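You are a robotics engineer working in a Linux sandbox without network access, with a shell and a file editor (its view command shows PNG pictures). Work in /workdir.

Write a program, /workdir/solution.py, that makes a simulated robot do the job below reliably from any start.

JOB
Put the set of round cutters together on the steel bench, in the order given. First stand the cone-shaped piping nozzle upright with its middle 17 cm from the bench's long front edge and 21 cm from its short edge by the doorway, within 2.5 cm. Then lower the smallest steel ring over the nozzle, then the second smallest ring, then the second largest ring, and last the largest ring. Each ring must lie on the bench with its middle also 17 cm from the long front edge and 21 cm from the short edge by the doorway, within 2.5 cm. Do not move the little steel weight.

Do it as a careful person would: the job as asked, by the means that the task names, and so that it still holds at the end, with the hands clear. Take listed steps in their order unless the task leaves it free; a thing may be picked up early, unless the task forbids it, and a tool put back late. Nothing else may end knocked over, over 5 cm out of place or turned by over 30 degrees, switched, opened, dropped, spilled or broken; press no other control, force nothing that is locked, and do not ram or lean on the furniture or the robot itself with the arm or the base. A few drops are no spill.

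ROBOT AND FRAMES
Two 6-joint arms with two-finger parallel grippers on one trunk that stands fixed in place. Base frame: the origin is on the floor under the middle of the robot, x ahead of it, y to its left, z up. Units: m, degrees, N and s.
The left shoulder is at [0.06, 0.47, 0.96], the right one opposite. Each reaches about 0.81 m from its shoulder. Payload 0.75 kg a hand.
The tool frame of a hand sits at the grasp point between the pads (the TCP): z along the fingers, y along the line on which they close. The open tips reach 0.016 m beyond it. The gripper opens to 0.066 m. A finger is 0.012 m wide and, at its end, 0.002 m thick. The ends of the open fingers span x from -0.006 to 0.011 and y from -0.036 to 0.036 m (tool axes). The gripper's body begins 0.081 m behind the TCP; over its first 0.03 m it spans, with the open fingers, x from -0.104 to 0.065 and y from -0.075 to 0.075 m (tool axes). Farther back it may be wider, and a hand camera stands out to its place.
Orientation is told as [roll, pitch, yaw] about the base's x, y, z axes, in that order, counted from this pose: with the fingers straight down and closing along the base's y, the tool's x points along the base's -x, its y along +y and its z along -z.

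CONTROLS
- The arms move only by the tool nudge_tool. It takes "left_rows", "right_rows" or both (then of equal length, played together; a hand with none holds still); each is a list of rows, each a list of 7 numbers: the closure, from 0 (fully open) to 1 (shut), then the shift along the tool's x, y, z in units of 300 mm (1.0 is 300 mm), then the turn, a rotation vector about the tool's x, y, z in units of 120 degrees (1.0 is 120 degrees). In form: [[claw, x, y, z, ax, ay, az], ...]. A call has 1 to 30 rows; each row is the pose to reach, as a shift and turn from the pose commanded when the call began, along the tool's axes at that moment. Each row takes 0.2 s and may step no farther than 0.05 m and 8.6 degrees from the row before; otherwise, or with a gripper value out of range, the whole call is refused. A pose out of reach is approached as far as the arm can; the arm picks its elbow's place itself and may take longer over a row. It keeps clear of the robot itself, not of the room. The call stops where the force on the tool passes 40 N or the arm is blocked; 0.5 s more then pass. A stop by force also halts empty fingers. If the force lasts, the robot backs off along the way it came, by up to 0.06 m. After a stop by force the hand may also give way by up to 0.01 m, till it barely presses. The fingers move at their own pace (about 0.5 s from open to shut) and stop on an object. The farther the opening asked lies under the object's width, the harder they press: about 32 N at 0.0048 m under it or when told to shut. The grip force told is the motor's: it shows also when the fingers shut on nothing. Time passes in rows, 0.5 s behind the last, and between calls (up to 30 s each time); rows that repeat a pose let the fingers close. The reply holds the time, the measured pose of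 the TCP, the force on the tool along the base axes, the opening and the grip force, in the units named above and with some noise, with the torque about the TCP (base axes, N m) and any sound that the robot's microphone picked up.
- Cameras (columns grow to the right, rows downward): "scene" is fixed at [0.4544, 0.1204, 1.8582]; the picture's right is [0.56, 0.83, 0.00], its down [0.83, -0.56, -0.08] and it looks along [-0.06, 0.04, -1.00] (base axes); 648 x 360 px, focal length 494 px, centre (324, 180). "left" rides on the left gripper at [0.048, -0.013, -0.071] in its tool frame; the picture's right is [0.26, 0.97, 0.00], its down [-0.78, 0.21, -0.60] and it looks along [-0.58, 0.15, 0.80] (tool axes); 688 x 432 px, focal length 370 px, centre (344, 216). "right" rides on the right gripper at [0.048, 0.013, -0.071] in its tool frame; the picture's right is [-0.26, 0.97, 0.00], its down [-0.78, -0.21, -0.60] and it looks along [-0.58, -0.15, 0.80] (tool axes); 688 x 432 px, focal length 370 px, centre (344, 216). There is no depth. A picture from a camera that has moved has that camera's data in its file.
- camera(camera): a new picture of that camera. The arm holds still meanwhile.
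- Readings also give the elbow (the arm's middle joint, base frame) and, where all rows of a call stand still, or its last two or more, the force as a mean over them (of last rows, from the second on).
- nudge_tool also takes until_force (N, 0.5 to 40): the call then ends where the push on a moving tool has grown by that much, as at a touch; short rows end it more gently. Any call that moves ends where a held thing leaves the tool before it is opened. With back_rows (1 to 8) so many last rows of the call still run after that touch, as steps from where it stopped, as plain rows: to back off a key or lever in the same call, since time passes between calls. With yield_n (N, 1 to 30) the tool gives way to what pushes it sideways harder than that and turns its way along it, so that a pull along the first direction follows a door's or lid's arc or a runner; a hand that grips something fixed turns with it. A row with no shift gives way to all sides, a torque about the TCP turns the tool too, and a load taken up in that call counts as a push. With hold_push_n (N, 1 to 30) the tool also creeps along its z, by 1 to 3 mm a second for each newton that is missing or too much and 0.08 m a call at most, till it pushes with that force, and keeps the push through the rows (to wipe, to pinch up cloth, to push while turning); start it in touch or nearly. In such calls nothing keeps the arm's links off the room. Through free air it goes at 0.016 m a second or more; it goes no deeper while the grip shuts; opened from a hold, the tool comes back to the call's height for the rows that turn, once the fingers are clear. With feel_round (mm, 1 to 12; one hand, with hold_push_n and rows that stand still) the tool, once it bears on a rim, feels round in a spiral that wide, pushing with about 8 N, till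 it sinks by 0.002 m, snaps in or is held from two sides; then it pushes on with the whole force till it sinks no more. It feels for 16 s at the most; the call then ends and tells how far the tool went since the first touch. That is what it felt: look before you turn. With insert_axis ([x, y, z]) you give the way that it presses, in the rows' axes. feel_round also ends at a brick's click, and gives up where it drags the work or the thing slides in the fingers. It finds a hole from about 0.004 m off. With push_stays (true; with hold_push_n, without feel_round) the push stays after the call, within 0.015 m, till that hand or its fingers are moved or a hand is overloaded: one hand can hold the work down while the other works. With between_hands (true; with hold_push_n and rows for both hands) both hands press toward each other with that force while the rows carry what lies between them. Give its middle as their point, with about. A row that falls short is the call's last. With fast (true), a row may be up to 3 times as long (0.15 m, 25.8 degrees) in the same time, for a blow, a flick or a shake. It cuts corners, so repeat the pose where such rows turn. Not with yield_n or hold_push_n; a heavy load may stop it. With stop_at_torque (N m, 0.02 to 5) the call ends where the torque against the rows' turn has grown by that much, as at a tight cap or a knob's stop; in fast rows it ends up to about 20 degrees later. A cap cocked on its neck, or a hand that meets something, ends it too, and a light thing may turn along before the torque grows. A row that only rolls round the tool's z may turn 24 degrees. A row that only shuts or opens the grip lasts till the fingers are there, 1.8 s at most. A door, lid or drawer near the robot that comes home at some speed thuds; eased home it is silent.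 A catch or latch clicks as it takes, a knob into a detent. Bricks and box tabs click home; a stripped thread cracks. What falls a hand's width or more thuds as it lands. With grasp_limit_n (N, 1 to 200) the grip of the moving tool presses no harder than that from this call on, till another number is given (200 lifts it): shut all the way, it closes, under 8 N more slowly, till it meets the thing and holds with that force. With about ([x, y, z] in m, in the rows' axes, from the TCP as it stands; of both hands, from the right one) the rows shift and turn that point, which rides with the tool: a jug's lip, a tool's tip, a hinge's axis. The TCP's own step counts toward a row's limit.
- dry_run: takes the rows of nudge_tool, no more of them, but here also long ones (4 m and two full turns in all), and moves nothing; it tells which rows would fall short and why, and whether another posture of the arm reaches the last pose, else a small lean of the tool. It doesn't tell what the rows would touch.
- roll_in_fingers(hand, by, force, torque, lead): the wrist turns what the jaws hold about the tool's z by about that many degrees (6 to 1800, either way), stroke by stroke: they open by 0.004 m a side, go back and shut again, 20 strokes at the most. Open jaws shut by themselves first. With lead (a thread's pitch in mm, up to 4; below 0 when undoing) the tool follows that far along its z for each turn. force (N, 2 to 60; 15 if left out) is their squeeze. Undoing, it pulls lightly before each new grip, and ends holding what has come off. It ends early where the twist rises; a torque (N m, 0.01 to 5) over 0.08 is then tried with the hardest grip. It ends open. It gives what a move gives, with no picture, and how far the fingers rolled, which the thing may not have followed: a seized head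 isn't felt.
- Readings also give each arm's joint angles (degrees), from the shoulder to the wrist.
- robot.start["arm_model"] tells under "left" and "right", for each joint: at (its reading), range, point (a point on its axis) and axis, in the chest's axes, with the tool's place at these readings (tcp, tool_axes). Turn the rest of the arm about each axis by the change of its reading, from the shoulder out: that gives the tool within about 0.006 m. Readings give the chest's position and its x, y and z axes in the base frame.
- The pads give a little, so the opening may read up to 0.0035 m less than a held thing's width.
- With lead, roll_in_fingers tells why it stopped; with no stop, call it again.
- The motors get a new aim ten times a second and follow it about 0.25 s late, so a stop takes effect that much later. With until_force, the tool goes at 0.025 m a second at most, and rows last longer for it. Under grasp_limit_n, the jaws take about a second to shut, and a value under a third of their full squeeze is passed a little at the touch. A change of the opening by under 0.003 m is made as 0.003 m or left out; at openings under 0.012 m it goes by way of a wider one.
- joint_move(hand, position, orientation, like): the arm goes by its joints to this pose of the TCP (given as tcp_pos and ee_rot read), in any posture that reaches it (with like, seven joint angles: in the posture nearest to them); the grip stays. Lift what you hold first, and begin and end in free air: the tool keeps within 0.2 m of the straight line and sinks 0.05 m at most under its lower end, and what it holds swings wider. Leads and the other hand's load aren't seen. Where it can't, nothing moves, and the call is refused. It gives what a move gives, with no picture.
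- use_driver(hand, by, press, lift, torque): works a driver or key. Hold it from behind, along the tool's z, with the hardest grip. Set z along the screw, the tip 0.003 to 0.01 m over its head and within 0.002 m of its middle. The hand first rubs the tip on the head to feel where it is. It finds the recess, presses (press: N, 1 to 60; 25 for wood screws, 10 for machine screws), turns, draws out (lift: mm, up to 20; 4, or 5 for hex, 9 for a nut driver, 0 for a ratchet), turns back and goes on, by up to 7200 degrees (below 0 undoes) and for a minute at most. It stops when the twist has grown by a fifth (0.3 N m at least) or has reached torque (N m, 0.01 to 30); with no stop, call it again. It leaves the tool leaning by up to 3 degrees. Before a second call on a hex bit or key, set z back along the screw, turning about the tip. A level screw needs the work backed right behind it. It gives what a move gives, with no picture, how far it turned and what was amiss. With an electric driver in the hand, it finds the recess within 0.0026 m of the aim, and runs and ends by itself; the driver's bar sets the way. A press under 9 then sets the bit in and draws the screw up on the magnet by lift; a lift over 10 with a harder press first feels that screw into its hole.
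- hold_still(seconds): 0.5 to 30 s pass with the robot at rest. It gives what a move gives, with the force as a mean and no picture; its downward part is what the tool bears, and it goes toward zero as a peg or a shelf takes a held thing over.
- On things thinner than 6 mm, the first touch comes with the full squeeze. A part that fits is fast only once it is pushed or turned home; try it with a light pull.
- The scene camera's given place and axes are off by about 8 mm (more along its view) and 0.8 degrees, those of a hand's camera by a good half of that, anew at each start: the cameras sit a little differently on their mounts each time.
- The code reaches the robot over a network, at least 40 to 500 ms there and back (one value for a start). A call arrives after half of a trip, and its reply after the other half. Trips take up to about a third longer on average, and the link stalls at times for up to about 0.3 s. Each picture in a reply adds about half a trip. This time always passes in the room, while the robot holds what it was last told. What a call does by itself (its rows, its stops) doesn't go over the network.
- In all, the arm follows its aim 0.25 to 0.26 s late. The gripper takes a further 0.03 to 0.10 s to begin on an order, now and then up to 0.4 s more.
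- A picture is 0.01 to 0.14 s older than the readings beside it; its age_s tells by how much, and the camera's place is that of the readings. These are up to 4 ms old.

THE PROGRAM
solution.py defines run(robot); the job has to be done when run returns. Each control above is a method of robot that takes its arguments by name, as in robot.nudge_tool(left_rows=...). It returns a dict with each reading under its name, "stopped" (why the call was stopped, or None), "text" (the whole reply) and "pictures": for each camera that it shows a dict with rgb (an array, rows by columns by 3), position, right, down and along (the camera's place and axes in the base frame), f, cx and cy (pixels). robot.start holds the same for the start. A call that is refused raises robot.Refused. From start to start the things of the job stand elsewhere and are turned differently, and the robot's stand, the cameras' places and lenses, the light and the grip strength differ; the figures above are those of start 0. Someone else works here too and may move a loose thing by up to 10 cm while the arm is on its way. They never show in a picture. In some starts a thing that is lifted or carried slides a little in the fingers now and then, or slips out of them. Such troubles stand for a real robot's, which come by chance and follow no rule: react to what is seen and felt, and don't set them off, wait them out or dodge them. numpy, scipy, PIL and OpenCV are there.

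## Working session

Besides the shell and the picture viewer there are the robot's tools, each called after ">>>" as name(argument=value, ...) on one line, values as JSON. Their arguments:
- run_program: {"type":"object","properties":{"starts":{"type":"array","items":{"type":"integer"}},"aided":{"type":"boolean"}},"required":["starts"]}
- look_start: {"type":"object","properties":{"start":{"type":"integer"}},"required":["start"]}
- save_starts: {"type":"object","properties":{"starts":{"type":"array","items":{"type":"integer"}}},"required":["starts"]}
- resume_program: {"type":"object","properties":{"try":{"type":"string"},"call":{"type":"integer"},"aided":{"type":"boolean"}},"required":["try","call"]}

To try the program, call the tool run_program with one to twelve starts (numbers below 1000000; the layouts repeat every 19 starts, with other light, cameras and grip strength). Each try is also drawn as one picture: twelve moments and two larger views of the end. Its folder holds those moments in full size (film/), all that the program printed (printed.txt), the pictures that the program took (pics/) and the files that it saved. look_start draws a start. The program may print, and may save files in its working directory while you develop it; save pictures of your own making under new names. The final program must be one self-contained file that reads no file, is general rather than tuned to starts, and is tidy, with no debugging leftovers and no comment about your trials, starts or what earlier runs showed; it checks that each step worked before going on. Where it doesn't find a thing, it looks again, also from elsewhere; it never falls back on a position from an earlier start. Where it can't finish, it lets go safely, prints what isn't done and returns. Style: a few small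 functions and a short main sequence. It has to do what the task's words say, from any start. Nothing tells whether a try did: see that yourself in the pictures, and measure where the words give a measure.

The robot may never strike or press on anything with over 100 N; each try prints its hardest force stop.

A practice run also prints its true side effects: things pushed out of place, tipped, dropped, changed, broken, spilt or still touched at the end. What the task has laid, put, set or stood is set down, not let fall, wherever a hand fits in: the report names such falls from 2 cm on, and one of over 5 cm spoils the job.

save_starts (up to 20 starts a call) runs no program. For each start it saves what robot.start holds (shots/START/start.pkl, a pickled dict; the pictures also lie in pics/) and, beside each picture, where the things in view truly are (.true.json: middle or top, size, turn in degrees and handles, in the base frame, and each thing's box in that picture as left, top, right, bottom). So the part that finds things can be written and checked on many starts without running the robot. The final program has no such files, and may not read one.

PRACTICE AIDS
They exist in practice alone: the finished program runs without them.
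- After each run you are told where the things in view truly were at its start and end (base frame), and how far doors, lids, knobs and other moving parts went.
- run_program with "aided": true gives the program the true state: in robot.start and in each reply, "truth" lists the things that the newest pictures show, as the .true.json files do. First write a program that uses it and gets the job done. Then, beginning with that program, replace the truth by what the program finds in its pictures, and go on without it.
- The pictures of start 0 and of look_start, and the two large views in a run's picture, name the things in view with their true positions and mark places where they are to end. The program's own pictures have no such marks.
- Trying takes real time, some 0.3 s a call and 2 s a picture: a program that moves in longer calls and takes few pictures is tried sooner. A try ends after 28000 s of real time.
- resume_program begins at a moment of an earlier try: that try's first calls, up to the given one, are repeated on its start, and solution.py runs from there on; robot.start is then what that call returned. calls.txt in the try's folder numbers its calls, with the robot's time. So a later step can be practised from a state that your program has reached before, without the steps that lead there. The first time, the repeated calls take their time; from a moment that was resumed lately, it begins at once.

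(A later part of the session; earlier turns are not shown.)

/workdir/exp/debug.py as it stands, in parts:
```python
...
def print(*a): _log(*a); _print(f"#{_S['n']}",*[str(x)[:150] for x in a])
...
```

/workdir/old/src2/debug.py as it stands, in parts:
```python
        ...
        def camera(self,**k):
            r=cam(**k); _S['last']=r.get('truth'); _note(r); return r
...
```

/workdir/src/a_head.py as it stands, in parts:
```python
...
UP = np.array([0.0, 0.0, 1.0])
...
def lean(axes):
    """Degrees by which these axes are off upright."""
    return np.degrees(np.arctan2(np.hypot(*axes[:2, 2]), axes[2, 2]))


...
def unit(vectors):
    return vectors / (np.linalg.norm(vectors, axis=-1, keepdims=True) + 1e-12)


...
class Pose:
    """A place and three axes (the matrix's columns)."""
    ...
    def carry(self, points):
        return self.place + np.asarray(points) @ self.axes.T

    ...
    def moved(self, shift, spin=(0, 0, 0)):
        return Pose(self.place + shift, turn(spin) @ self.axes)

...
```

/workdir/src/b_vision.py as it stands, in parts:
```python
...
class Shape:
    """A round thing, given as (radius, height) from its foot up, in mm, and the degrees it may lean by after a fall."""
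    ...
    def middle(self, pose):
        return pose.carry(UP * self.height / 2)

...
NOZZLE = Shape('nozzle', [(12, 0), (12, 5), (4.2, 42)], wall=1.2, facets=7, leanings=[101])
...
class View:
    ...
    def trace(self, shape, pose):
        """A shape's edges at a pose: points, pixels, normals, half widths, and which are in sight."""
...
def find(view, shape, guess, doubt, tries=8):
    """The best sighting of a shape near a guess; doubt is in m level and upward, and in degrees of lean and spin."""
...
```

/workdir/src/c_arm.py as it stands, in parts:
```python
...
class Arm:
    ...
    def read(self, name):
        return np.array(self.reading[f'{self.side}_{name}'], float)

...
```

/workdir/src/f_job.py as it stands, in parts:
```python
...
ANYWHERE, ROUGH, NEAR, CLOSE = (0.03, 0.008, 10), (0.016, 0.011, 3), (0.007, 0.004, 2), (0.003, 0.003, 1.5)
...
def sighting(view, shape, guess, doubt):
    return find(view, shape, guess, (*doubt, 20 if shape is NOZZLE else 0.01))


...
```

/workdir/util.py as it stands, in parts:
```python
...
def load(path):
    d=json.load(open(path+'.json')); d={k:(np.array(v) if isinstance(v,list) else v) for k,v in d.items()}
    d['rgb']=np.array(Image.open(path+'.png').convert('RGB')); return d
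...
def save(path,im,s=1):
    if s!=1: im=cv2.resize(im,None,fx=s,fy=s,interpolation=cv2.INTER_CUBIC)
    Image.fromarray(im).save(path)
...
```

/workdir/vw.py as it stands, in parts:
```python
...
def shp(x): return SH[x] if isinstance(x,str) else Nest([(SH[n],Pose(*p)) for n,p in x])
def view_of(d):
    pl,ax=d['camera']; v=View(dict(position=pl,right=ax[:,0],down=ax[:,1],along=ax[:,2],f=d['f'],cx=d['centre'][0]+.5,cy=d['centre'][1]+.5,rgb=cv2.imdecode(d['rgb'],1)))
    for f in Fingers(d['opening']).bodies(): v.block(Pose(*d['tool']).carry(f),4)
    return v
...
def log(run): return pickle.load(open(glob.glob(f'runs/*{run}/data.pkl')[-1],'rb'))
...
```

```bash
cd /workdir && export OMP_NUM_THREADS=1 OPENBLAS_NUM_THREADS=1 && cat > /tmp/z.py <<'E'
import sys; sys.path.insert(0,'/workdir')
from vw import *
L=log(sys.argv[1]); rows=[[],[]]
for i in map(int,sys.argv[2:]):
    d=L[i]; v=view_of(d); f=d['fits'][0]; P=Pose(*f['pose']); s=shp(f['shape'])
    pts,px,n,w,vis=v.trace(s,P); c=px.mean(0).astype(int); h=75; x0,y0=max(c[0]-h,0),max(c[1]-h,0)
    im=cv2.resize(v.rgb[y0:y0+2*h,x0:x0+2*h],(450,450),interpolation=cv2.INTER_CUBIC); im=np.clip((im-im.mean())*1.6+120,0,255).astype(np.uint8); o=im.copy()
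    for p in px: cv2.circle(o,tuple(int(x) for x in (p+.5-[x0,y0])*3),1,(0,255,0),-1)
    rows[0].append(im); rows[1].append(o)
save('pics/a.png',np.vstack([np.hstack(r) for r in rows]))
E
python /tmp/z.py 038_start73 0 1 3 4
```

```text
(no output)
```

View /workdir/pics/a.png

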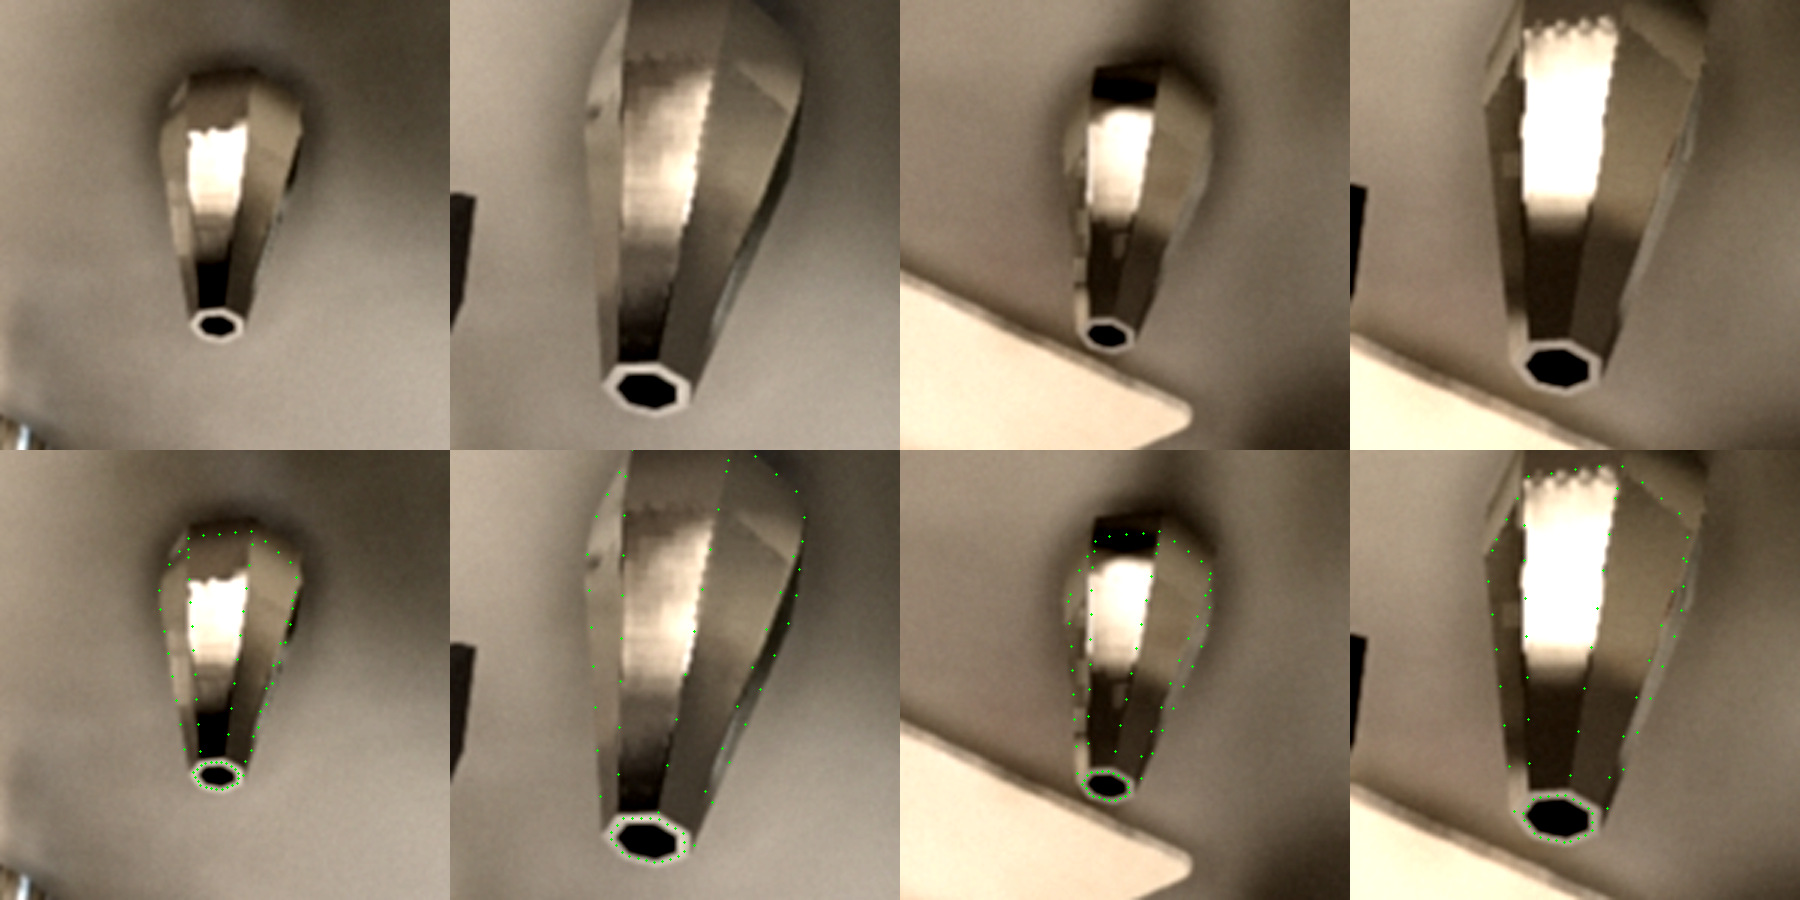

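```bash
cd /workdir && export OMP_NUM_THREADS=1 OPENBLAS_NUM_THREADS=1 && ls runs/*/data.pkl | wc -l && du -sh runs && cat > /tmp/n1.py <<'E'
import sys; sys.path.insert(0,'/workdir')
from vw import *
import os
out=[]
for f in sorted(glob.glob('runs/*/data.pkl')):
    try: L=pickle.load(open(f,'rb'))
    except Exception as e: continue
    for i,d in enumerate(L):
        fs=d.get('fits') or []
        if fs and fs[0]['shape']=='nozzle' and fs[0].get('by')=='take':
            prev=L[i-1]; nxt=L[i+1] if i+1<len(L) else None
            chk=nxt if nxt and nxt['fits'] and nxt['fits'][0]['shape']=='nozzle' and nxt['fits'][0]['by']=='check' else None
            out.append(dict(run=f.split('/')[1],i=i,hover=prev,take=d,check=chk))
pickle.dump(out,open('/tmp/noz.pkl','wb'))
np.set_printoptions(precision=1,suppress=True,linewidth=200)
for o in out:
    t=o['take']['fits'][0]; T=Pose(*o['take']['tool']); g=Pose(*t['guess']); p=Pose(*t['pose'])
    s='%s %2d lean %3.0f hand %2.0f sup %.2f d %s'%(o['run'],o['i'],lean(g.axes),lean(-T.axes),t['support'],(p.place-g.place)@T.axes*1000)
    if o['check']:
        c=o['check']['fits'][0]; T=Pose(*o['check']['tool']); s+=' check %.2f %s'%(c['support'],(NOZZLE.middle(Pose(*c['pose']))-NOZZLE.middle(Pose(*c['guess'])))@T.axes*1000)
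    print(s)
E
python /tmp/n1.py
```

```text
69
3.0G	runsTraceback (most recent call last):
  File "/tmp/n1.py", line 9, in <module>
    fs=d.get('fits') or []
       ^^^^^
AttributeError: 'list' object has no attribute 'get'
```

```bash
cd /workdir && export OMP_NUM_THREADS=1 OPENBLAS_NUM_THREADS=1 && sed -i "s/fs=d.get('fits') or \[\]/fs=isinstance(d,dict) and d.get('fits') or []/" /tmp/n1.py && python /tmp/n1.py
```

```text
014_start0  1 lean   0 hand 10 sup 0.51 d [-1.   1.1 -2.6] check 0.48 [ 1.9  0.1 -0.1]
015_start1  1 lean   0 hand  5 sup 0.54 d [ 1.   1.4 -4.1] check 0.43 [ 1.1 -1.  -1.2]
015_start11  1 lean   0 hand 30 sup 0.62 d [-2.1  0.1  0.1] check 0.59 [-2.8  0.6  2.2]
015_start4  1 lean   0 hand 50 sup 0.67 d [-0.3 -0.7  0.9] check 0.30 [6.3 1.4 2.2]
015_start4  4 lean   0 hand 50 sup 0.63 d [ 0.2 -1.3  0.5] check 0.31 [-2.9  7.8 -1.3]
015_start4  7 lean   0 hand 50 sup 0.64 d [ 0.1 -0.9  2.6] check 0.19 [-0.7  1.3  0.5]
015_start4 10 lean   0 hand 55 sup 0.56 d [ 0.3 -0.7 -1. ] check 0.23 [5.6 3.8 4.9]
015_start9  1 lean   0 hand 15 sup 0.55 d [-1.3  0.4  0.2] check 0.60 [ 0.5 -1.9 -1.5]
016_start0  1 lean   0 hand 10 sup 0.55 d [-2.   2.5  0.1] check 0.57 [ 0.9  0.3 -1.8]
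016_start0 36 lean   0 hand 10 sup 0.45 d [ 0.4  1.1 -2.8] check 0.58 [ 0.2 -2.6 -2.9]
016_start0 42 lean   0 hand 10 sup 0.48 d [-2.4  1.7  1. ] check 0.60 [-0.9 -0.3 -0.1]
016_start0 48 lean   0 hand 10 sup 0.45 d [-1.2  0.6  0. ] check 0.61 [ 1.8 -0.1 -4.9]
016_start0 54 lean   0 hand 10 sup 0.58 d [ 0.7  1.7 -2. ] check 0.64 [-0.1 -1.5 -0.3]
016_start11  1 lean   0 hand 25 sup 0.02 d [ 0.3  0.4 -0.6]
016_start11  3 lean   0 hand 25 sup 0.64 d [-0.1  0.5  0.3] check 0.62 [-1.2  2.1  0.7]
016_start11 12 lean   0 hand 25 sup 0.61 d [-0.4  1.5 -1.2] check 0.65 [-2.2  0.6  2.8]
017_start0  1 lean   0 hand 10 sup 0.63 d [ 2.4  1.3 -1.7] check 0.65 [0.2 1.3 0.1]
017_start10  1 lean   0 hand 25 sup 0.79 d [ 2.7 -1.4  1.3] check 0.73 [ 2.6 -0.5 -1.9]
017_start2  2 lean   0 hand 50 sup 0.78 d [ 1.3 -0.9  0.3] check 0.76 [-1.9 -0.3  0.8]
017_start2  6 lean   0 hand 10 sup 0.79 d [0.2 1.4 1.3] check 0.80 [ 0.3 -1.8 -0.6]
017_start2 10 lean   0 hand 10 sup 0.81 d [0.6 1.2 0.4] check 0.82 [ 0.5 -1.6 -0.1]
017_start2 14 lean   0 hand 10 sup 0.82 d [0.3 1.  0.6] check 0.82 [-0.1 -0.8 -0.3]
017_start2 18 lean   0 hand 10 sup 0.81 d [1.2 1.2 0.3] check 0.77 [-0.1 -1.5 -0.3]
017_start9  1 lean   0 hand 15 sup 0.79 d [1.2 1.4 1.3] check 0.81 [ 1.2 -1.3 -2. ]
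018_start14  1 lean   0 hand 55 sup 0.69 d [2.9 3.1 2.3] check 0.84 [ 2.7 -0.8 -2.3]
018_start14  4 lean   0 hand 35 sup 0.80 d [ 2.2 -3.1  0. ] check 0.80 [3.5 1.1 0.3]
018_start2  2 lean   0 hand 40 sup 0.81 d [ 1.4 -1.7  0. ] check 0.79 [-0.7 -0.3  1.4]
018_start2  5 lean   0 hand 20 sup 0.84 d [1.  1.  0.4] check 0.81 [ 0.2 -2.1 -0.7]
018_start5  1 lean   0 hand 55 sup 0.70 d [4.  2.7 0.9] check 0.74 [ 1.7  0.3 -0.2]
018_start5  4 lean   0 hand 40 sup 0.77 d [-0.7  4.1  0.9] check 0.82 [-0.3 -0.1  1.4]
018_start6  1 lean   0 hand 50 sup 0.66 d [ 0.   2.7 -0.6] check 0.71 [-0.1 -0.3 -1.1]
019_start2  2 lean   0 hand 40 sup 0.76 d [ 1.5 -1.1  0.6] check 0.78 [ 0.2 -0.   1.4]
019_start9  1 lean   0 hand 14 sup 0.80 d [0.5 1.4 1.3] check 0.83 [ 1.  -0.6 -1.2]
020_start1  1 lean   0 hand  5 sup 0.66 d [ 0.6  2.6 -0.4] check 0.68 [ 0.5  1.3 -0.4]
020_start3  6 lean   0 hand  0 sup 0.79 d [0.1 1.2 1.2] check 0.79 [-0.7  0.8  1.4]
020_start3  9 lean   0 hand  0 sup 0.78 d [0.2 1.4 1.4] check 0.82 [-0.7  1.4  0.1]
020_start4  1 lean   0 hand 45 sup 0.78 d [ 1.2 -1.6 -0.3] check 0.79 [ 0.1 -0.8 -0.5]
020_start7  1 lean   0 hand 15 sup 0.76 d [ 0.5 -0.1  0.5] check 0.73 [-1.1  1.1 -0.5]
021_start11  1 lean   0 hand 24 sup 0.77 d [1.8 1.3 0.6]
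021_start11 11 lean   0 hand 35 sup 0.47 d [ 4.1 -5.7  6.3]
021_start12  1 lean   0 hand 10 sup 0.72 d [-0.2  0.4 -0.3] check 0.80 [-0.7  0.9  1.7]
021_start13  1 lean   0 hand  5 sup 0.82 d [ 1.3 -3.  -2.6] check 0.77 [0.2 1.1 0.3]
021_start15  1 lean   0 hand  0 sup 0.79 d [ 1.8  0.9 -0.9] check 0.79 [ 0.  -0.6  0.2]
021_start16  1 lean   0 hand 15 sup 0.80 d [ 4.  -3.  -6.8] check 0.72 [-0.7  0.2 -0.2]
021_start17  1 lean   0 hand 15 sup 0.70 d [ 1.6  0.  -6.3] check 0.67 [-1.7 -0.2 -1. ]
021_start18  1 lean   0 hand 20 sup 0.71 d [ 2.3  1.5 -0.7] check 0.73 [ 1.1 -1.  -0.1]
021_start8  1 lean   0 hand 10 sup 0.74 d [-1.4 -3.2 -1. ] check 0.77 [-0.1  0.3  0.6]
026_start11  1 lean   0 hand 25 sup 0.78 d [2.3 1.1 0.7]
026_start20  1 lean   0 hand 10 sup 0.65 d [-2.3  0.4 -0.1] check 0.74 [-1.3 -1.1  1.3]
026_start21  2 lean   0 hand 40 sup 0.64 d [ 0.9  0.1 -0.2] check 0.73 [ 0.2 -0.2  0.3]
026_start24  1 lean   0 hand 55 sup 0.49 d [10.1 -5.7  5.8]
026_start24  3 lean   0 hand 45 sup 0.63 d [ 3.  -0.4 -1.5] check 0.75 [-0.2  1.9  0.3]
026_start24  6 lean   0 hand 40 sup 0.75 d [ 0.3  3.3 -1.1]
026_start24  8 lean   0 hand 30 sup 0.55 d [-1.9  4.3 -7.1] check 0.78 [ 5.1 -0.3 -8.1]
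026_start24 11 lean   0 hand 40 sup 0.75 d [0.4 1.8 2.2] check 0.84 [ 1.   0.9 -0.1]
026_start24 25 lean 100 hand 58 sup 0.59 d [ 0.2 -1.4  0.3]
026_start24 27 lean 103 hand 57 sup 0.66 d [-2.3 -0.3 -0.8]
026_start25  6 lean   0 hand 49 sup 0.77 d [3.4 2.  2.4] check 0.77 [ 2.2 -1.4 -1.5]
026_start28  1 lean   0 hand 15 sup 0.68 d [-1.7  0.8  0.9] check 0.82 [-0.1 -0.2 -0.8]
033_start24  2 lean 100 hand 49 sup 0.66 d [ 1.4  0.8 -6.8] check 0.73 [-0.1  4.8  0.1]
033_start24  6 lean 103 hand 34 sup 0.75 d [-1.9  0.9  2.8] check 0.68 [-0.2  2.4  4.9]
033_start24 10 lean 103 hand 39 sup 0.74 d [-2.7  0.5  5.6] check 0.69 [ 0.2 -0.4  0.6]
033_start24 14 lean  98 hand 49 sup 0.63 d [-4.5 -0.1 -2.1] check 0.70 [-0.4  0.4  0.1]
033_start24 17 lean   0 hand 40 sup 0.67 d [ 0.5  0.  -0.4]
033_start24 20 lean 101 hand 48 sup 0.84 d [ 0.7 -1.  -1.4] check 0.74 [-0.9  5.3  0.7]
033_start24 24 lean  99 hand 54 sup 0.69 d [1.  0.8 1.1] check 0.63 [0.9 4.7 3.1]
033_start24 28 lean 102 hand 41 sup 0.69 d [ 0.2  0.7 -3.1]
033_start24 30 lean   0 hand 35 sup 0.80 d [ 0.1  4.1 -0.1] check 0.87 [-1.1  1.4  1.9]
034_start22  1 lean   0 hand  0 sup 0.04 d [ 0.5 -1.1 -0.5]
034_start22  3 lean   0 hand 10 sup 0.67 d [-1.4  2.1  0.2] check 0.83 [-1.6  2.9  2.2]
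034_start26  1 lean   0 hand 10 sup 0.83 d [-0.2 -1.2 -0.1]
034_start26  3 lean   0 hand 20 sup 0.69 d [-2.1  1.5  0.6]
034_start26  5 lean   0 hand 10 sup 0.75 d [ 0.8 -0.2  1. ] check 0.81 [ 0.8  1.2 -2. ]
034_start27  1 lean   0 hand  5 sup 0.64 d [-1.7 -2.5  0.6]
034_start27  3 lean   0 hand 15 sup 0.76 d [-1.3 -3.3  1.2] check 0.72 [ 0.1 -1.2  0. ]
034_start29  1 lean   0 hand 20 sup 0.77 d [ 1.8 -1.   0.6] check 0.78 [ 1.6 -1.9 -0.7]
034_start31  1 lean   0 hand 10 sup 0.63 d [ 1.8  0.6 -0.9] check 0.75 [ 0.9 -0.8 -0.3]
034_start32  1 lean   0 hand 10 sup 0.78 d [ 0.3 -2.6  0.3]
034_start32  5 lean 100 hand 10 sup 0.78 d [ 1.2 -2.3  1.4] check 0.68 [-1.8  1.3  0.1]
034_start32  9 lean 101 hand 48 sup 0.76 d [ 1.  -0.7  0.8] check 0.62 [-3.4  1.9  2.6]
034_start32 12 lean   0 hand  0 sup 0.75 d [ 2.1 -2.3  0.3] check 0.72 [ 1.  -0.7 -2.2]
034_start32 22 lean 103 hand 46 sup 0.50 d [ 1.1 -0.  -0.1] check 0.00 [-7.3  2.3 -3.4]
034_start32 29 lean 103 hand 16 sup 0.81 d [-1.4 -2.9  1.6] check 0.76 [1.1 2.5 0.8]
034_start32 33 lean 100 hand  6 sup 0.74 d [-0.3 -2.4 -0.6] check 0.73 [ 1.2 -0.8  0.8]
034_start32 37 lean 101 hand 46 sup 0.80 d [ 0.1 -2.2  0.3] check 0.76 [0.  0.5 2.9]
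035_start31  1 lean   0 hand 10 sup 0.64 d [ 1.1  0.9 -0.3] check 0.72 [ 0.3  0.7 -0.4]
035_start33  1 lean   0 hand 55 sup 0.64 d [ 2.8 -1.9 -3.3] check 0.71 [0.3 1.7 1.6]
035_start34  2 lean   0 hand  0 sup 0.70 d [ 1.9 -0.1 -1. ] check 0.69 [-0.9  0.4  1. ]
035_start34  5 lean   0 hand  0 sup 0.70 d [ 0.5 -0.   1. ] check 0.67 [ 0.6  0.  -1.4]
035_start35  1 lean   0 hand 20 sup 0.84 d [ 1.  -2.7 -0.4] check 0.84 [ 0.5 -1.5 -0.5]
035_start36  1 lean   0 hand 15 sup 0.75 d [-0.3 -0.7 -0.9] check 0.72 [ 0.1 -1.1 -0.5]
038_start73  1 lean   0 hand 20 sup 0.73 d [ 3.3 -3.  -6.2] check 0.72 [-0.  -0.8 -0.7]
038_start73  4 lean   0 hand 20 sup 0.70 d [-2.9 -2.5  0.9]
038_start73  6 lean   0 hand 15 sup 0.80 d [ 3.6 -2.9 -5.6] check 0.80 [-0.4 -0.7 -0.7]
038_start82  1 lean   0 hand 45 sup 0.67 d [2.8 3.  2.1] check 0.68 [ 1.6 -0.3  0.6]
038_start82  4 lean   0 hand 30 sup 0.63 d [-2.3  0.8 -3. ] check 0.66 [ 0.5 -0.1 -2.4]
```

```bash
cd /workdir && export OMP_NUM_THREADS=1 OPENBLAS_NUM_THREADS=1 && cat > /tmp/n2.py <<'E'
import sys,time; sys.path.insert(0,'/workdir')
from vw import *
np.set_printoptions(precision=1,suppress=True,linewidth=250)
out=[o for o in pickle.load(open('/tmp/noz.pkl','rb')) if o['run']>='017' and lean(o['take']['fits'][0]['guess'][1])<5 and o['take']['fits'][0]['support']>.5 and (o['check'] or o['run'].startswith('038'))]
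def one(o):
    d=o['take']; v=view_of(d); t=d['fits'][0]; T=Pose(*d['tool']); g=Pose(*t['guess']); p=Pose(*t['pose'])
    ray=unit(NOZZLE.middle(p)-v.camera.place); res=[]
    # scores along the ray
    for s in (-12,-8,-4,0,4,8,12):
        top=p.moved(ray*s/1000); top=Pose(top.carry(UP*.03)-g.axes@(UP*.03),g.axes)
        r=find(v,NOZZLE,top,(.0015,.0015,1.5,20)); res.append(((NOZZLE.middle(r.pose)-NOZZLE.middle(p))@ray*1000,r.support))
    s='%s %2d h%2.0f '%(o['run'],o['i'],lean(-T.axes))
    if o['check']:
        c=o['check']['fits'][0]; Tc=Pose(*o['check']['tool']); s+='ref %+5.1f '%((NOZZLE.middle(Pose(*c['pose']))-NOZZLE.middle(Pose(*c['guess'])))@Tc.axes@(ray@T.axes)*1000)
    else: s+='ref   ?   '
    return s+' '.join('%+5.1f:%.2f'%x for x in res)
from multiprocessing import Pool
with Pool(2) as p:
    for s in p.imap(one,out): print(s,flush=True)
E
time python /tmp/n2.py
```

```text
017_start0  1 h10 ref  +0.2 -10.3:0.47  -4.5:0.63  -2.0:0.63  -0.5:0.66  +1.5:0.62  +6.7:0.60 +11.3:0.54
017_start10  1 h25 ref  -2.8 -10.2:0.61  -2.8:0.78  -1.1:0.80  -0.1:0.79  +1.1:0.79  +4.7:0.72  +9.4:0.66
017_start2  2 h50 ref  +1.3  -8.0:0.62  -0.6:0.76  -0.2:0.77  +0.1:0.78  +1.7:0.75  +7.2:0.73 +12.1:0.71
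017_start2  6 h10 ref  -0.6  -8.0:0.61  -3.3:0.74  -1.1:0.78  +0.1:0.79  +1.6:0.81  +3.2:0.76 +10.3:0.67
017_start2 10 h10 ref  -0.1  -6.6:0.62  -2.5:0.78  -1.1:0.81  -0.0:0.81  +1.4:0.81  +3.0:0.77  +7.3:0.68
017_start2 14 h10 ref  -0.2  -6.7:0.62  -3.0:0.78  -1.2:0.82  +0.1:0.81  +1.5:0.83  +3.1:0.81  +8.2:0.71
017_start2 18 h10 ref  -0.2  -4.9:0.71  -3.2:0.73  -1.4:0.80  -0.0:0.81  +1.5:0.79  +3.4:0.73  +8.5:0.70
017_start9  1 h15 ref  -2.3  -4.9:0.70  -3.0:0.75  -1.0:0.81  +0.0:0.79  +1.3:0.79  +4.3:0.72  +8.2:0.66
018_start14  1 h55 ref  -3.2  -5.7:0.67  -3.6:0.70  -3.1:0.70  +0.7:0.70  +1.9:0.67  +6.6:0.66  +9.5:0.66
018_start14  4 h35 ref  -1.0  -9.6:0.58  -3.0:0.76  -1.2:0.78  -0.1:0.80  +0.7:0.78  +4.9:0.78 +10.3:0.68
018_start2  2 h40 ref  +1.5 -10.2:0.60  -1.1:0.81  -0.4:0.81  -0.0:0.81  +0.6:0.81  +1.2:0.80 +11.0:0.74
018_start2  5 h20 ref  -0.7  -5.5:0.68  -2.3:0.81  -1.2:0.81  +0.0:0.84  +1.0:0.82  +1.8:0.80  +7.6:0.68
018_start5  1 h55 ref  -0.8  -9.0:0.54  -2.1:0.63  -0.4:0.68  +0.1:0.69  +0.6:0.73  +9.4:0.71 +10.0:0.70
018_start5  4 h40 ref  +1.4 -10.3:0.57  -0.1:0.75  -0.6:0.78  -0.0:0.77  +1.0:0.74  +5.8:0.69 +12.5:0.71
018_start6  1 h50 ref  -1.0 -11.0:0.55  -5.2:0.59  -1.0:0.65  -0.1:0.66  +0.5:0.67  +6.7:0.66 +12.1:0.62
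019_start2  2 h40 ref  +1.2 -10.1:0.53  -1.6:0.74  -0.8:0.77  +0.0:0.76  +0.6:0.76  +6.3:0.68 +12.4:0.66
019_start9  1 h14 ref  -1.4  -4.6:0.72  -2.6:0.77  -1.1:0.80  +0.1:0.79  +1.5:0.77  +3.5:0.75  +8.8:0.67
020_start1  1 h 5 ref  -0.4  -7.6:0.59  -4.9:0.63  -2.5:0.68  -0.2:0.66  +2.1:0.66  +6.8:0.63 +11.3:0.53
020_start3  6 h 0 ref  +1.6  -9.4:0.69  -6.8:0.71  -1.6:0.77  +0.2:0.80  +2.6:0.79  +5.9:0.76  +8.4:0.72
020_start3  9 h 0 ref  +0.4  -9.5:0.71  -5.0:0.74  -2.2:0.78  +0.2:0.78  +2.2:0.79  +5.2:0.72  +8.1:0.68
020_start4  1 h45 ref  -0.6  -5.2:0.67  -2.0:0.74  -1.5:0.75  +0.1:0.77  +1.1:0.76  +3.9:0.75  +8.5:0.66
020_start7  1 h15 ref  +0.1  -5.4:0.67  -3.4:0.73  -1.4:0.78  +0.1:0.77  +1.4:0.78  +2.9:0.74  +9.1:0.64
021_start12  1 h10 ref  +1.9  -6.1:0.59  -2.8:0.70  -1.0:0.71  -0.0:0.72  +1.8:0.73  +3.2:0.70  +9.5:0.58
021_start13  1 h 5 ref  +0.1  -8.1:0.70  -5.1:0.79  -2.6:0.79  -0.1:0.81  +2.6:0.78  +5.5:0.74 +10.3:0.74
021_start15  1 h 0 ref  +0.1  -7.7:0.65  -3.7:0.77  -1.8:0.79  -0.1:0.79  +1.6:0.79  +5.5:0.71  +9.0:0.70
021_start16  1 h15 ref  +0.1  -3.8:0.69  -2.7:0.73  -1.4:0.78  -0.2:0.76  +0.6:0.80  +6.6:0.67  +9.2:0.67
021_start17  1 h15 ref  -0.2  -8.0:0.53  -3.2:0.64  -1.8:0.69  -0.3:0.69  +4.6:0.63  +7.6:0.62 +11.5:0.64
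021_start18  1 h20 ref  -0.6 -10.1:0.55  -3.3:0.66  -1.7:0.70  -0.3:0.71  +1.6:0.70  +5.0:0.64 +11.3:0.60
021_start8  1 h10 ref  +0.6  -8.4:0.58  -3.9:0.70  -1.6:0.73  -0.3:0.74  +2.5:0.71  +5.2:0.67  +9.3:0.65
026_start20  1 h10 ref  +1.5  -8.7:0.50  -4.2:0.60  -1.9:0.64  +0.2:0.65  +2.9:0.62  +5.5:0.60 +11.7:0.57
026_start21  2 h40 ref  +0.2 -10.6:0.45  -2.7:0.56  -0.6:0.62  -0.1:0.64  +0.7:0.63  +7.6:0.57 +12.6:0.56
026_start24  3 h45 ref  +0.6  -9.8:0.45  -1.3:0.61  -0.5:0.62  -0.0:0.63  +1.9:0.63  +7.9:0.57 +11.5:0.58
026_start24  8 h30 ref  -9.5 -11.1:0.53  -7.0:0.54  -4.3:0.57  -1.0:0.56  +2.6:0.53  +5.9:0.52 +10.7:0.51
026_start24 11 h40 ref  -0.5  -6.6:0.61  -1.5:0.71  -0.6:0.75  +0.0:0.74  +0.6:0.74  +6.0:0.68 +10.6:0.68
026_start25  6 h49 ref  -2.3  -9.2:0.66  -2.0:0.77  -1.5:0.78  +0.2:0.78  +0.5:0.79  +7.8:0.73 +11.0:0.76
026_start28  1 h15 ref  -0.7  -8.8:0.46  -3.3:0.62  -1.2:0.66  +0.2:0.67  +1.7:0.69  +3.3:0.66  +9.2:0.55
033_start24 30 h35 ref  +2.2 -10.3:0.55  -1.4:0.78  -0.6:0.78  -0.0:0.80  +0.8:0.80  +3.2:0.77  +9.4:0.68
034_start22  3 h10 ref  +2.9  -9.0:0.53  -3.9:0.63  -1.7:0.66  +0.3:0.67  +2.1:0.65  +6.1:0.57 +11.6:0.61
034_start26  5 h10 ref  -2.0 -10.6:0.73  -7.5:0.71  -3.7:0.73  +0.1:0.75  +2.8:0.75  +6.4:0.71 +10.4:0.71
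034_start27  3 h15 ref  -0.1  -4.9:0.65  -2.5:0.74  -1.1:0.76  +0.2:0.76  +1.4:0.79  +3.2:0.74  +9.2:0.63
034_start29  1 h20 ref  -1.4  -3.8:0.68  -2.3:0.75  -1.2:0.78  -0.0:0.77  +1.3:0.75  +4.4:0.72  +9.0:0.63
034_start31  1 h10 ref  -0.7 -10.0:0.40  -3.1:0.58  -1.8:0.61  -0.2:0.63  +1.9:0.63  +4.4:0.59 +10.9:0.55
034_start32 12 h 0 ref  -2.3  -6.3:0.69  -3.3:0.72  -1.7:0.74  -0.0:0.76  +1.8:0.74  +4.6:0.74  +7.4:0.70
035_start31  1 h10 ref  -0.3  -8.6:0.44  -3.4:0.59  -1.6:0.62  -0.1:0.64  +1.8:0.63  +4.4:0.59 +10.6:0.55
035_start33  1 h55 ref  +1.4 -10.5:0.40  -2.2:0.56  -0.9:0.64  -0.3:0.65  +0.7:0.64  +7.2:0.59 +10.0:0.59
035_start34  2 h 0 ref  +1.3  -9.7:0.62  -5.3:0.67  -3.2:0.65  -0.2:0.70  +2.5:0.68  +5.7:0.67 +10.0:0.62
035_start34  5 h 0 ref  -1.5  -8.2:0.57  -4.7:0.66  -2.5:0.70  +0.1:0.71  +3.1:0.68  +4.9:0.63  +8.5:0.62
035_start35  1 h20 ref  -0.8  -3.7:0.77  -2.2:0.83  -0.9:0.87  -0.1:0.85  +1.3:0.84  +2.8:0.80  +9.1:0.73
035_start36  1 h15 ref  -0.6  -7.7:0.53  -2.3:0.73  -1.2:0.75  +0.0:0.75  +1.3:0.75  +2.7:0.69  +8.6:0.61
038_start73  1 h20 ref  -0.7  -5.8:0.64  -3.0:0.73  -1.8:0.72  -0.3:0.73  +4.0:0.69  +7.5:0.68 +10.1:0.68
038_start73  4 h20 ref   ?   -12.0:0.71  -8.0:0.65  -3.4:0.65  -0.5:0.69  +2.7:0.65  +5.5:0.64  +9.1:0.63
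038_start73  6 h15 ref  -0.5  -6.6:0.67  -3.5:0.77  -1.9:0.80  -0.4:0.81  +1.0:0.78  +2.6:0.78 +10.9:0.69
038_start82  1 h45 ref  +0.1 -11.3:0.56  -6.9:0.57  -3.6:0.60  +0.0:0.67  +0.9:0.65  +5.9:0.61  +8.9:0.54
038_start82  4 h30 ref  -2.3  -8.3:0.51  -4.7:0.61  -3.5:0.64  -0.0:0.63  +3.6:0.63  +9.2:0.64 +12.0:0.63
real	0m26.598s
user	0m45.950s
sys	0m1.085s
```

```bash
cd /workdir && export OMP_NUM_THREADS=1 OPENBLAS_NUM_THREADS=1 && cat > /tmp/n3.py <<'E'
import sys,time; sys.path.insert(0,'/workdir')
import vw
from vw import *
np.set_printoptions(precision=1,suppress=True,linewidth=250)
out=[o for o in pickle.load(open('/tmp/noz.pkl','rb')) if o['run']>='017' and lean(o['take']['fits'][0]['guess'][1])<5 and o['take']['fits'][0]['support']>.5 and (o['check'] or o['run'].startswith('038'))]
class Noz(Shape):
    W=1
    def outline(self,eye,hollow=True):
        e=Shape.outline(self,eye,hollow); tip=e[e[:,2]>self.height-1e-5]
        return np.vstack([e]+[tip]*(self.W-1))
N=Noz('nozzle', [(12, 0), (12, 5), (4.2, 42)], wall=1.2, facets=7, leanings=[101])
VAR=eval(sys.argv[1])
def one(o):
    d=o['take']; v=view_of(d); t=d['fits'][0]; T=Pose(*d['tool']); g=Pose(*t['guess']); p=Pose(*t['pose'])
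    ray=unit(NOZZLE.middle(p)-v.camera.place); ref=-12
    if o['check']:
        c=o['check']['fits'][0]; Tc=Pose(*o['check']['tool']); ref=(NOZZLE.middle(Pose(*c['pose']))-NOZZLE.middle(Pose(*c['guess'])))@Tc.axes@(ray@T.axes)*1000
    true=NOZZLE.middle(p)+ray*ref/1000; res=[]
    for W,doubt in VAR:
        N.W=W; r=[]
        for k,s in enumerate((-6,0,7,12)):
            q=Pose(true+ray*s/1000-g.axes@(UP*.021)+np.random.default_rng(k).normal(size=3)*.002,g.axes)
            f=find(v,N,q,(*doubt,20)); r.append(((NOZZLE.middle(f.pose)-true)@ray*1000,f.support))
        res.append(r)
    return res
from multiprocessing import Pool
with Pool(2) as p: R=np.array(p.map(one,out))
for k,var in enumerate(VAR):
    e=np.abs(R[:,k,:,0]); print(var,'rms',np.sqrt((e**2).mean(0)),'>5',(e>5).sum(0),'>8',(e>8).sum(0),'sup %.2f'%R[:,k,:,1].mean(),'73:',R[-4,k,:,0])
E
time python /tmp/n3.py "[(W,d) for W in (1,2,3) for d in (CLOSE,NEAR,(.006,.006,1.5))]"
```

```text
(1, (0.003, 0.003, 1.5)) rms [1.5 1.1 3.5 9.4] >5 [ 0  0  5 32] >8 [ 0  0  3 23] sup 0.72 73: [-0.2  0.5  9.7 13.3]
(1, (0.007, 0.004, 2)) rms [1.9 2.7 3.6 5.8] >5 [ 1  3  5 11] >8 [ 1  2  4 10] sup 0.73 73: [ 0.7  0.9 11.2 12.2]
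(1, (0.006, 0.006, 1.5)) rms [1.2 2.  3.1 6.2] >5 [ 0  2  3 12] >8 [ 0  1  2 11] sup 0.73 73: [ 0.4  0.6 12.6  1. ]
(2, (0.003, 0.003, 1.5)) rms [1.6 1.4 3.8 9.4] >5 [ 0  0 10 31] >8 [ 0  0  3 25] sup 0.73 73: [ 0.8  1.4 12.  13.6]
(2, (0.007, 0.004, 2)) rms [1.5 2.9 4.  7.1] >5 [ 0  2  5 17] >8 [ 0  2  4 12] sup 0.74 73: [ 1.4  1.5 12.5 12.9]
(2, (0.006, 0.006, 1.5)) rms [1.4 2.  4.  6.3] >5 [ 0  1  5 15] >8 [ 0  1  4 11] sup 0.74 73: [ 1.4  1.4 13.  13.5]
(3, (0.003, 0.003, 1.5)) rms [1.8 1.6 4.3 9.6] >5 [ 0  0 12 34] >8 [ 0  0  5 24] sup 0.74 73: [ 1.3  1.5 10.2 13.8]
(3, (0.007, 0.004, 2)) rms [2.4 2.7 4.1 8.2] >5 [ 2  1  6 21] >8 [ 1  1  5 16] sup 0.75 73: [ 1.5  1.7 12.8 13. ]
(3, (0.006, 0.006, 1.5)) rms [1.8 2.7 3.2 7.3] >5 [ 0  1  3 18] >8 [ 0  1  2 13] sup 0.75 73: [ 1.5  1.6  1.6 13.8]
real	3m17.089s
user	5m53.372s
sys	0m1.164s
```

```bash
cd /workdir && export OMP_NUM_THREADS=1 OPENBLAS_NUM_THREADS=1 && cat > /tmp/n4.py <<'E'
import pickle,glob,numpy as np
rows=[]
for f in sorted(glob.glob('runs/*/data.pkl')):
    if f.split('/')[1]<'017': continue
    L=pickle.load(open(f,'rb'))
    for i,d in enumerate(L):
        fs=isinstance(d,dict) and d.get('fits') or []
        if fs and fs[0].get('by')=='take':
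            t=fs[0]; nxt=L[i+1]['fits'] if i+1<len(L) else []
            rows.append((t['score'],t['support'],t['share'],t['shape'],f.split('/')[1],i,nxt and nxt[0]['by']))
rows.sort(); print(len(rows))
for r in rows[:32]: print('%.2f %.2f %.2f'%r[:3],*r[3:])
E
python /tmp/n4.py
cat > /tmp/n5.py <<'E'
exec(open('/tmp/n3.py').read().split('def one')[0].replace("VAR=eval(sys.argv[1])",""))
def one(o):
    d=o['take']; v=view_of(d); t=d['fits'][0]; T=Pose(*d['tool']); g=Pose(*t['guess']); p=Pose(*t['pose'])
    ray=unit(NOZZLE.middle(p)-v.camera.place); ref=-12
    if o['check']:
        c=o['check']['fits'][0]; Tc=Pose(*o['check']['tool']); ref=(NOZZLE.middle(Pose(*c['pose']))-NOZZLE.middle(Pose(*c['guess'])))@Tc.axes@(ray@T.axes)*1000
    true=NOZZLE.middle(p)+ray*ref/1000; res=[]
    for k,s in enumerate((-6,0,7,12)):
        q=Pose(true+ray*s/1000-g.axes@(UP*.021)+np.random.default_rng(k).normal(size=3)*.002,g.axes)
        fs=[sighting(v,NOZZLE,q.moved(n*unit(v.camera.place-q.place)),CLOSE) for n in (0,.008,.01)]
        res.append([(NOZZLE.middle(max([fs[0],f],key=lambda s:s.score).pose)-true)@ray*1000 for f in fs])
    return res
from multiprocessing import Pool
with Pool(2) as p: R=np.array(p.map(one,out))
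for k in range(3):
    e=np.abs(R[:,:,k]); print(k,'rms',np.sqrt((e**2).mean(0)),'>5',(e>5).sum(0),'>8',(e>8).sum(0),'73:',R[-4,:,k])
E
python /tmp/n5.py
```

```text
290
-0.28 0.02 1.00 44 mm ring 035_start35 5 inspect
-0.27 0.02 0.92 44 mm ring 018_start14 7 inspect
-0.27 0.03 1.00 44 mm ring 035_start31 8 inspect
-0.26 0.04 1.00 nozzle 034_start22 1 inspect
-0.21 0.10 0.84 64 mm ring 018_start5 49 inspect
-0.14 0.10 0.38 74 mm ring 018_start2 29 inspect
0.11 0.49 1.00 nozzle 026_start24 1 inspect
0.13 0.47 1.00 nozzle 021_start11 11 []
0.17 0.61 0.53 64 mm ring 019_start9 89 inspect
0.19 0.54 0.62 74 mm ring 038_start82 37 check
0.20 0.50 1.00 nozzle 034_start32 22 check
0.21 0.55 1.00 nozzle 026_start24 8 check
0.22 0.54 1.00 44 mm ring 034_start31 9 inspect
0.24 0.65 0.47 74 mm ring 017_start10 37 check
0.25 0.56 1.00 44 mm ring 034_start31 42 []
0.25 0.61 1.00 44 mm ring 018_start5 7 check
0.25 0.66 0.50 74 mm ring 017_start10 41 check
0.26 0.62 0.67 64 mm ring 038_start82 29 check
0.26 0.59 1.00 44 mm ring 034_start31 12 inspect
0.27 0.74 0.39 74 mm ring 019_start9 115 check
0.27 0.69 0.49 74 mm ring 021_start16 39 check
0.27 0.71 0.45 74 mm ring 035_start36 53 check
0.28 0.59 0.88 nozzle 026_start24 25 inspect
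0.28 0.67 0.66 64 mm ring 035_start33 42 check
0.29 0.67 0.62 74 mm ring 021_start17 31 check
0.29 0.69 0.55 74 mm ring 018_start6 26 check
0.29 0.70 0.52 74 mm ring 020_start7 32 inspect
0.29 0.72 0.53 74 mm ring 035_start33 50 check
0.29 0.74 0.45 74 mm ring 034_start29 46 check
0.30 0.72 0.50 74 mm ring 018_start2 32 check
0.30 0.71 0.53 74 mm ring 035_start31 47 check
0.30 0.62 1.00 44 mm ring 034_start31 16 inspect
0 rms [1.5 1.1 3.5 9.4] >5 [ 0  0  5 32] >8 [ 0  0  3 23] 73: [-0.2  0.5  9.7 13.3]
1 rms [1.5 1.2 2.2 4.9] >5 [ 0  0  2 10] >8 [0 0 1 7] 73: [-0.2  0.5  0.6 13.3]
2 rms [1.5 1.1 2.3 4.1] >5 [0 0 2 6] >8 [0 0 1 4] 73: [-0.2  0.5  0.2  1.1]
```

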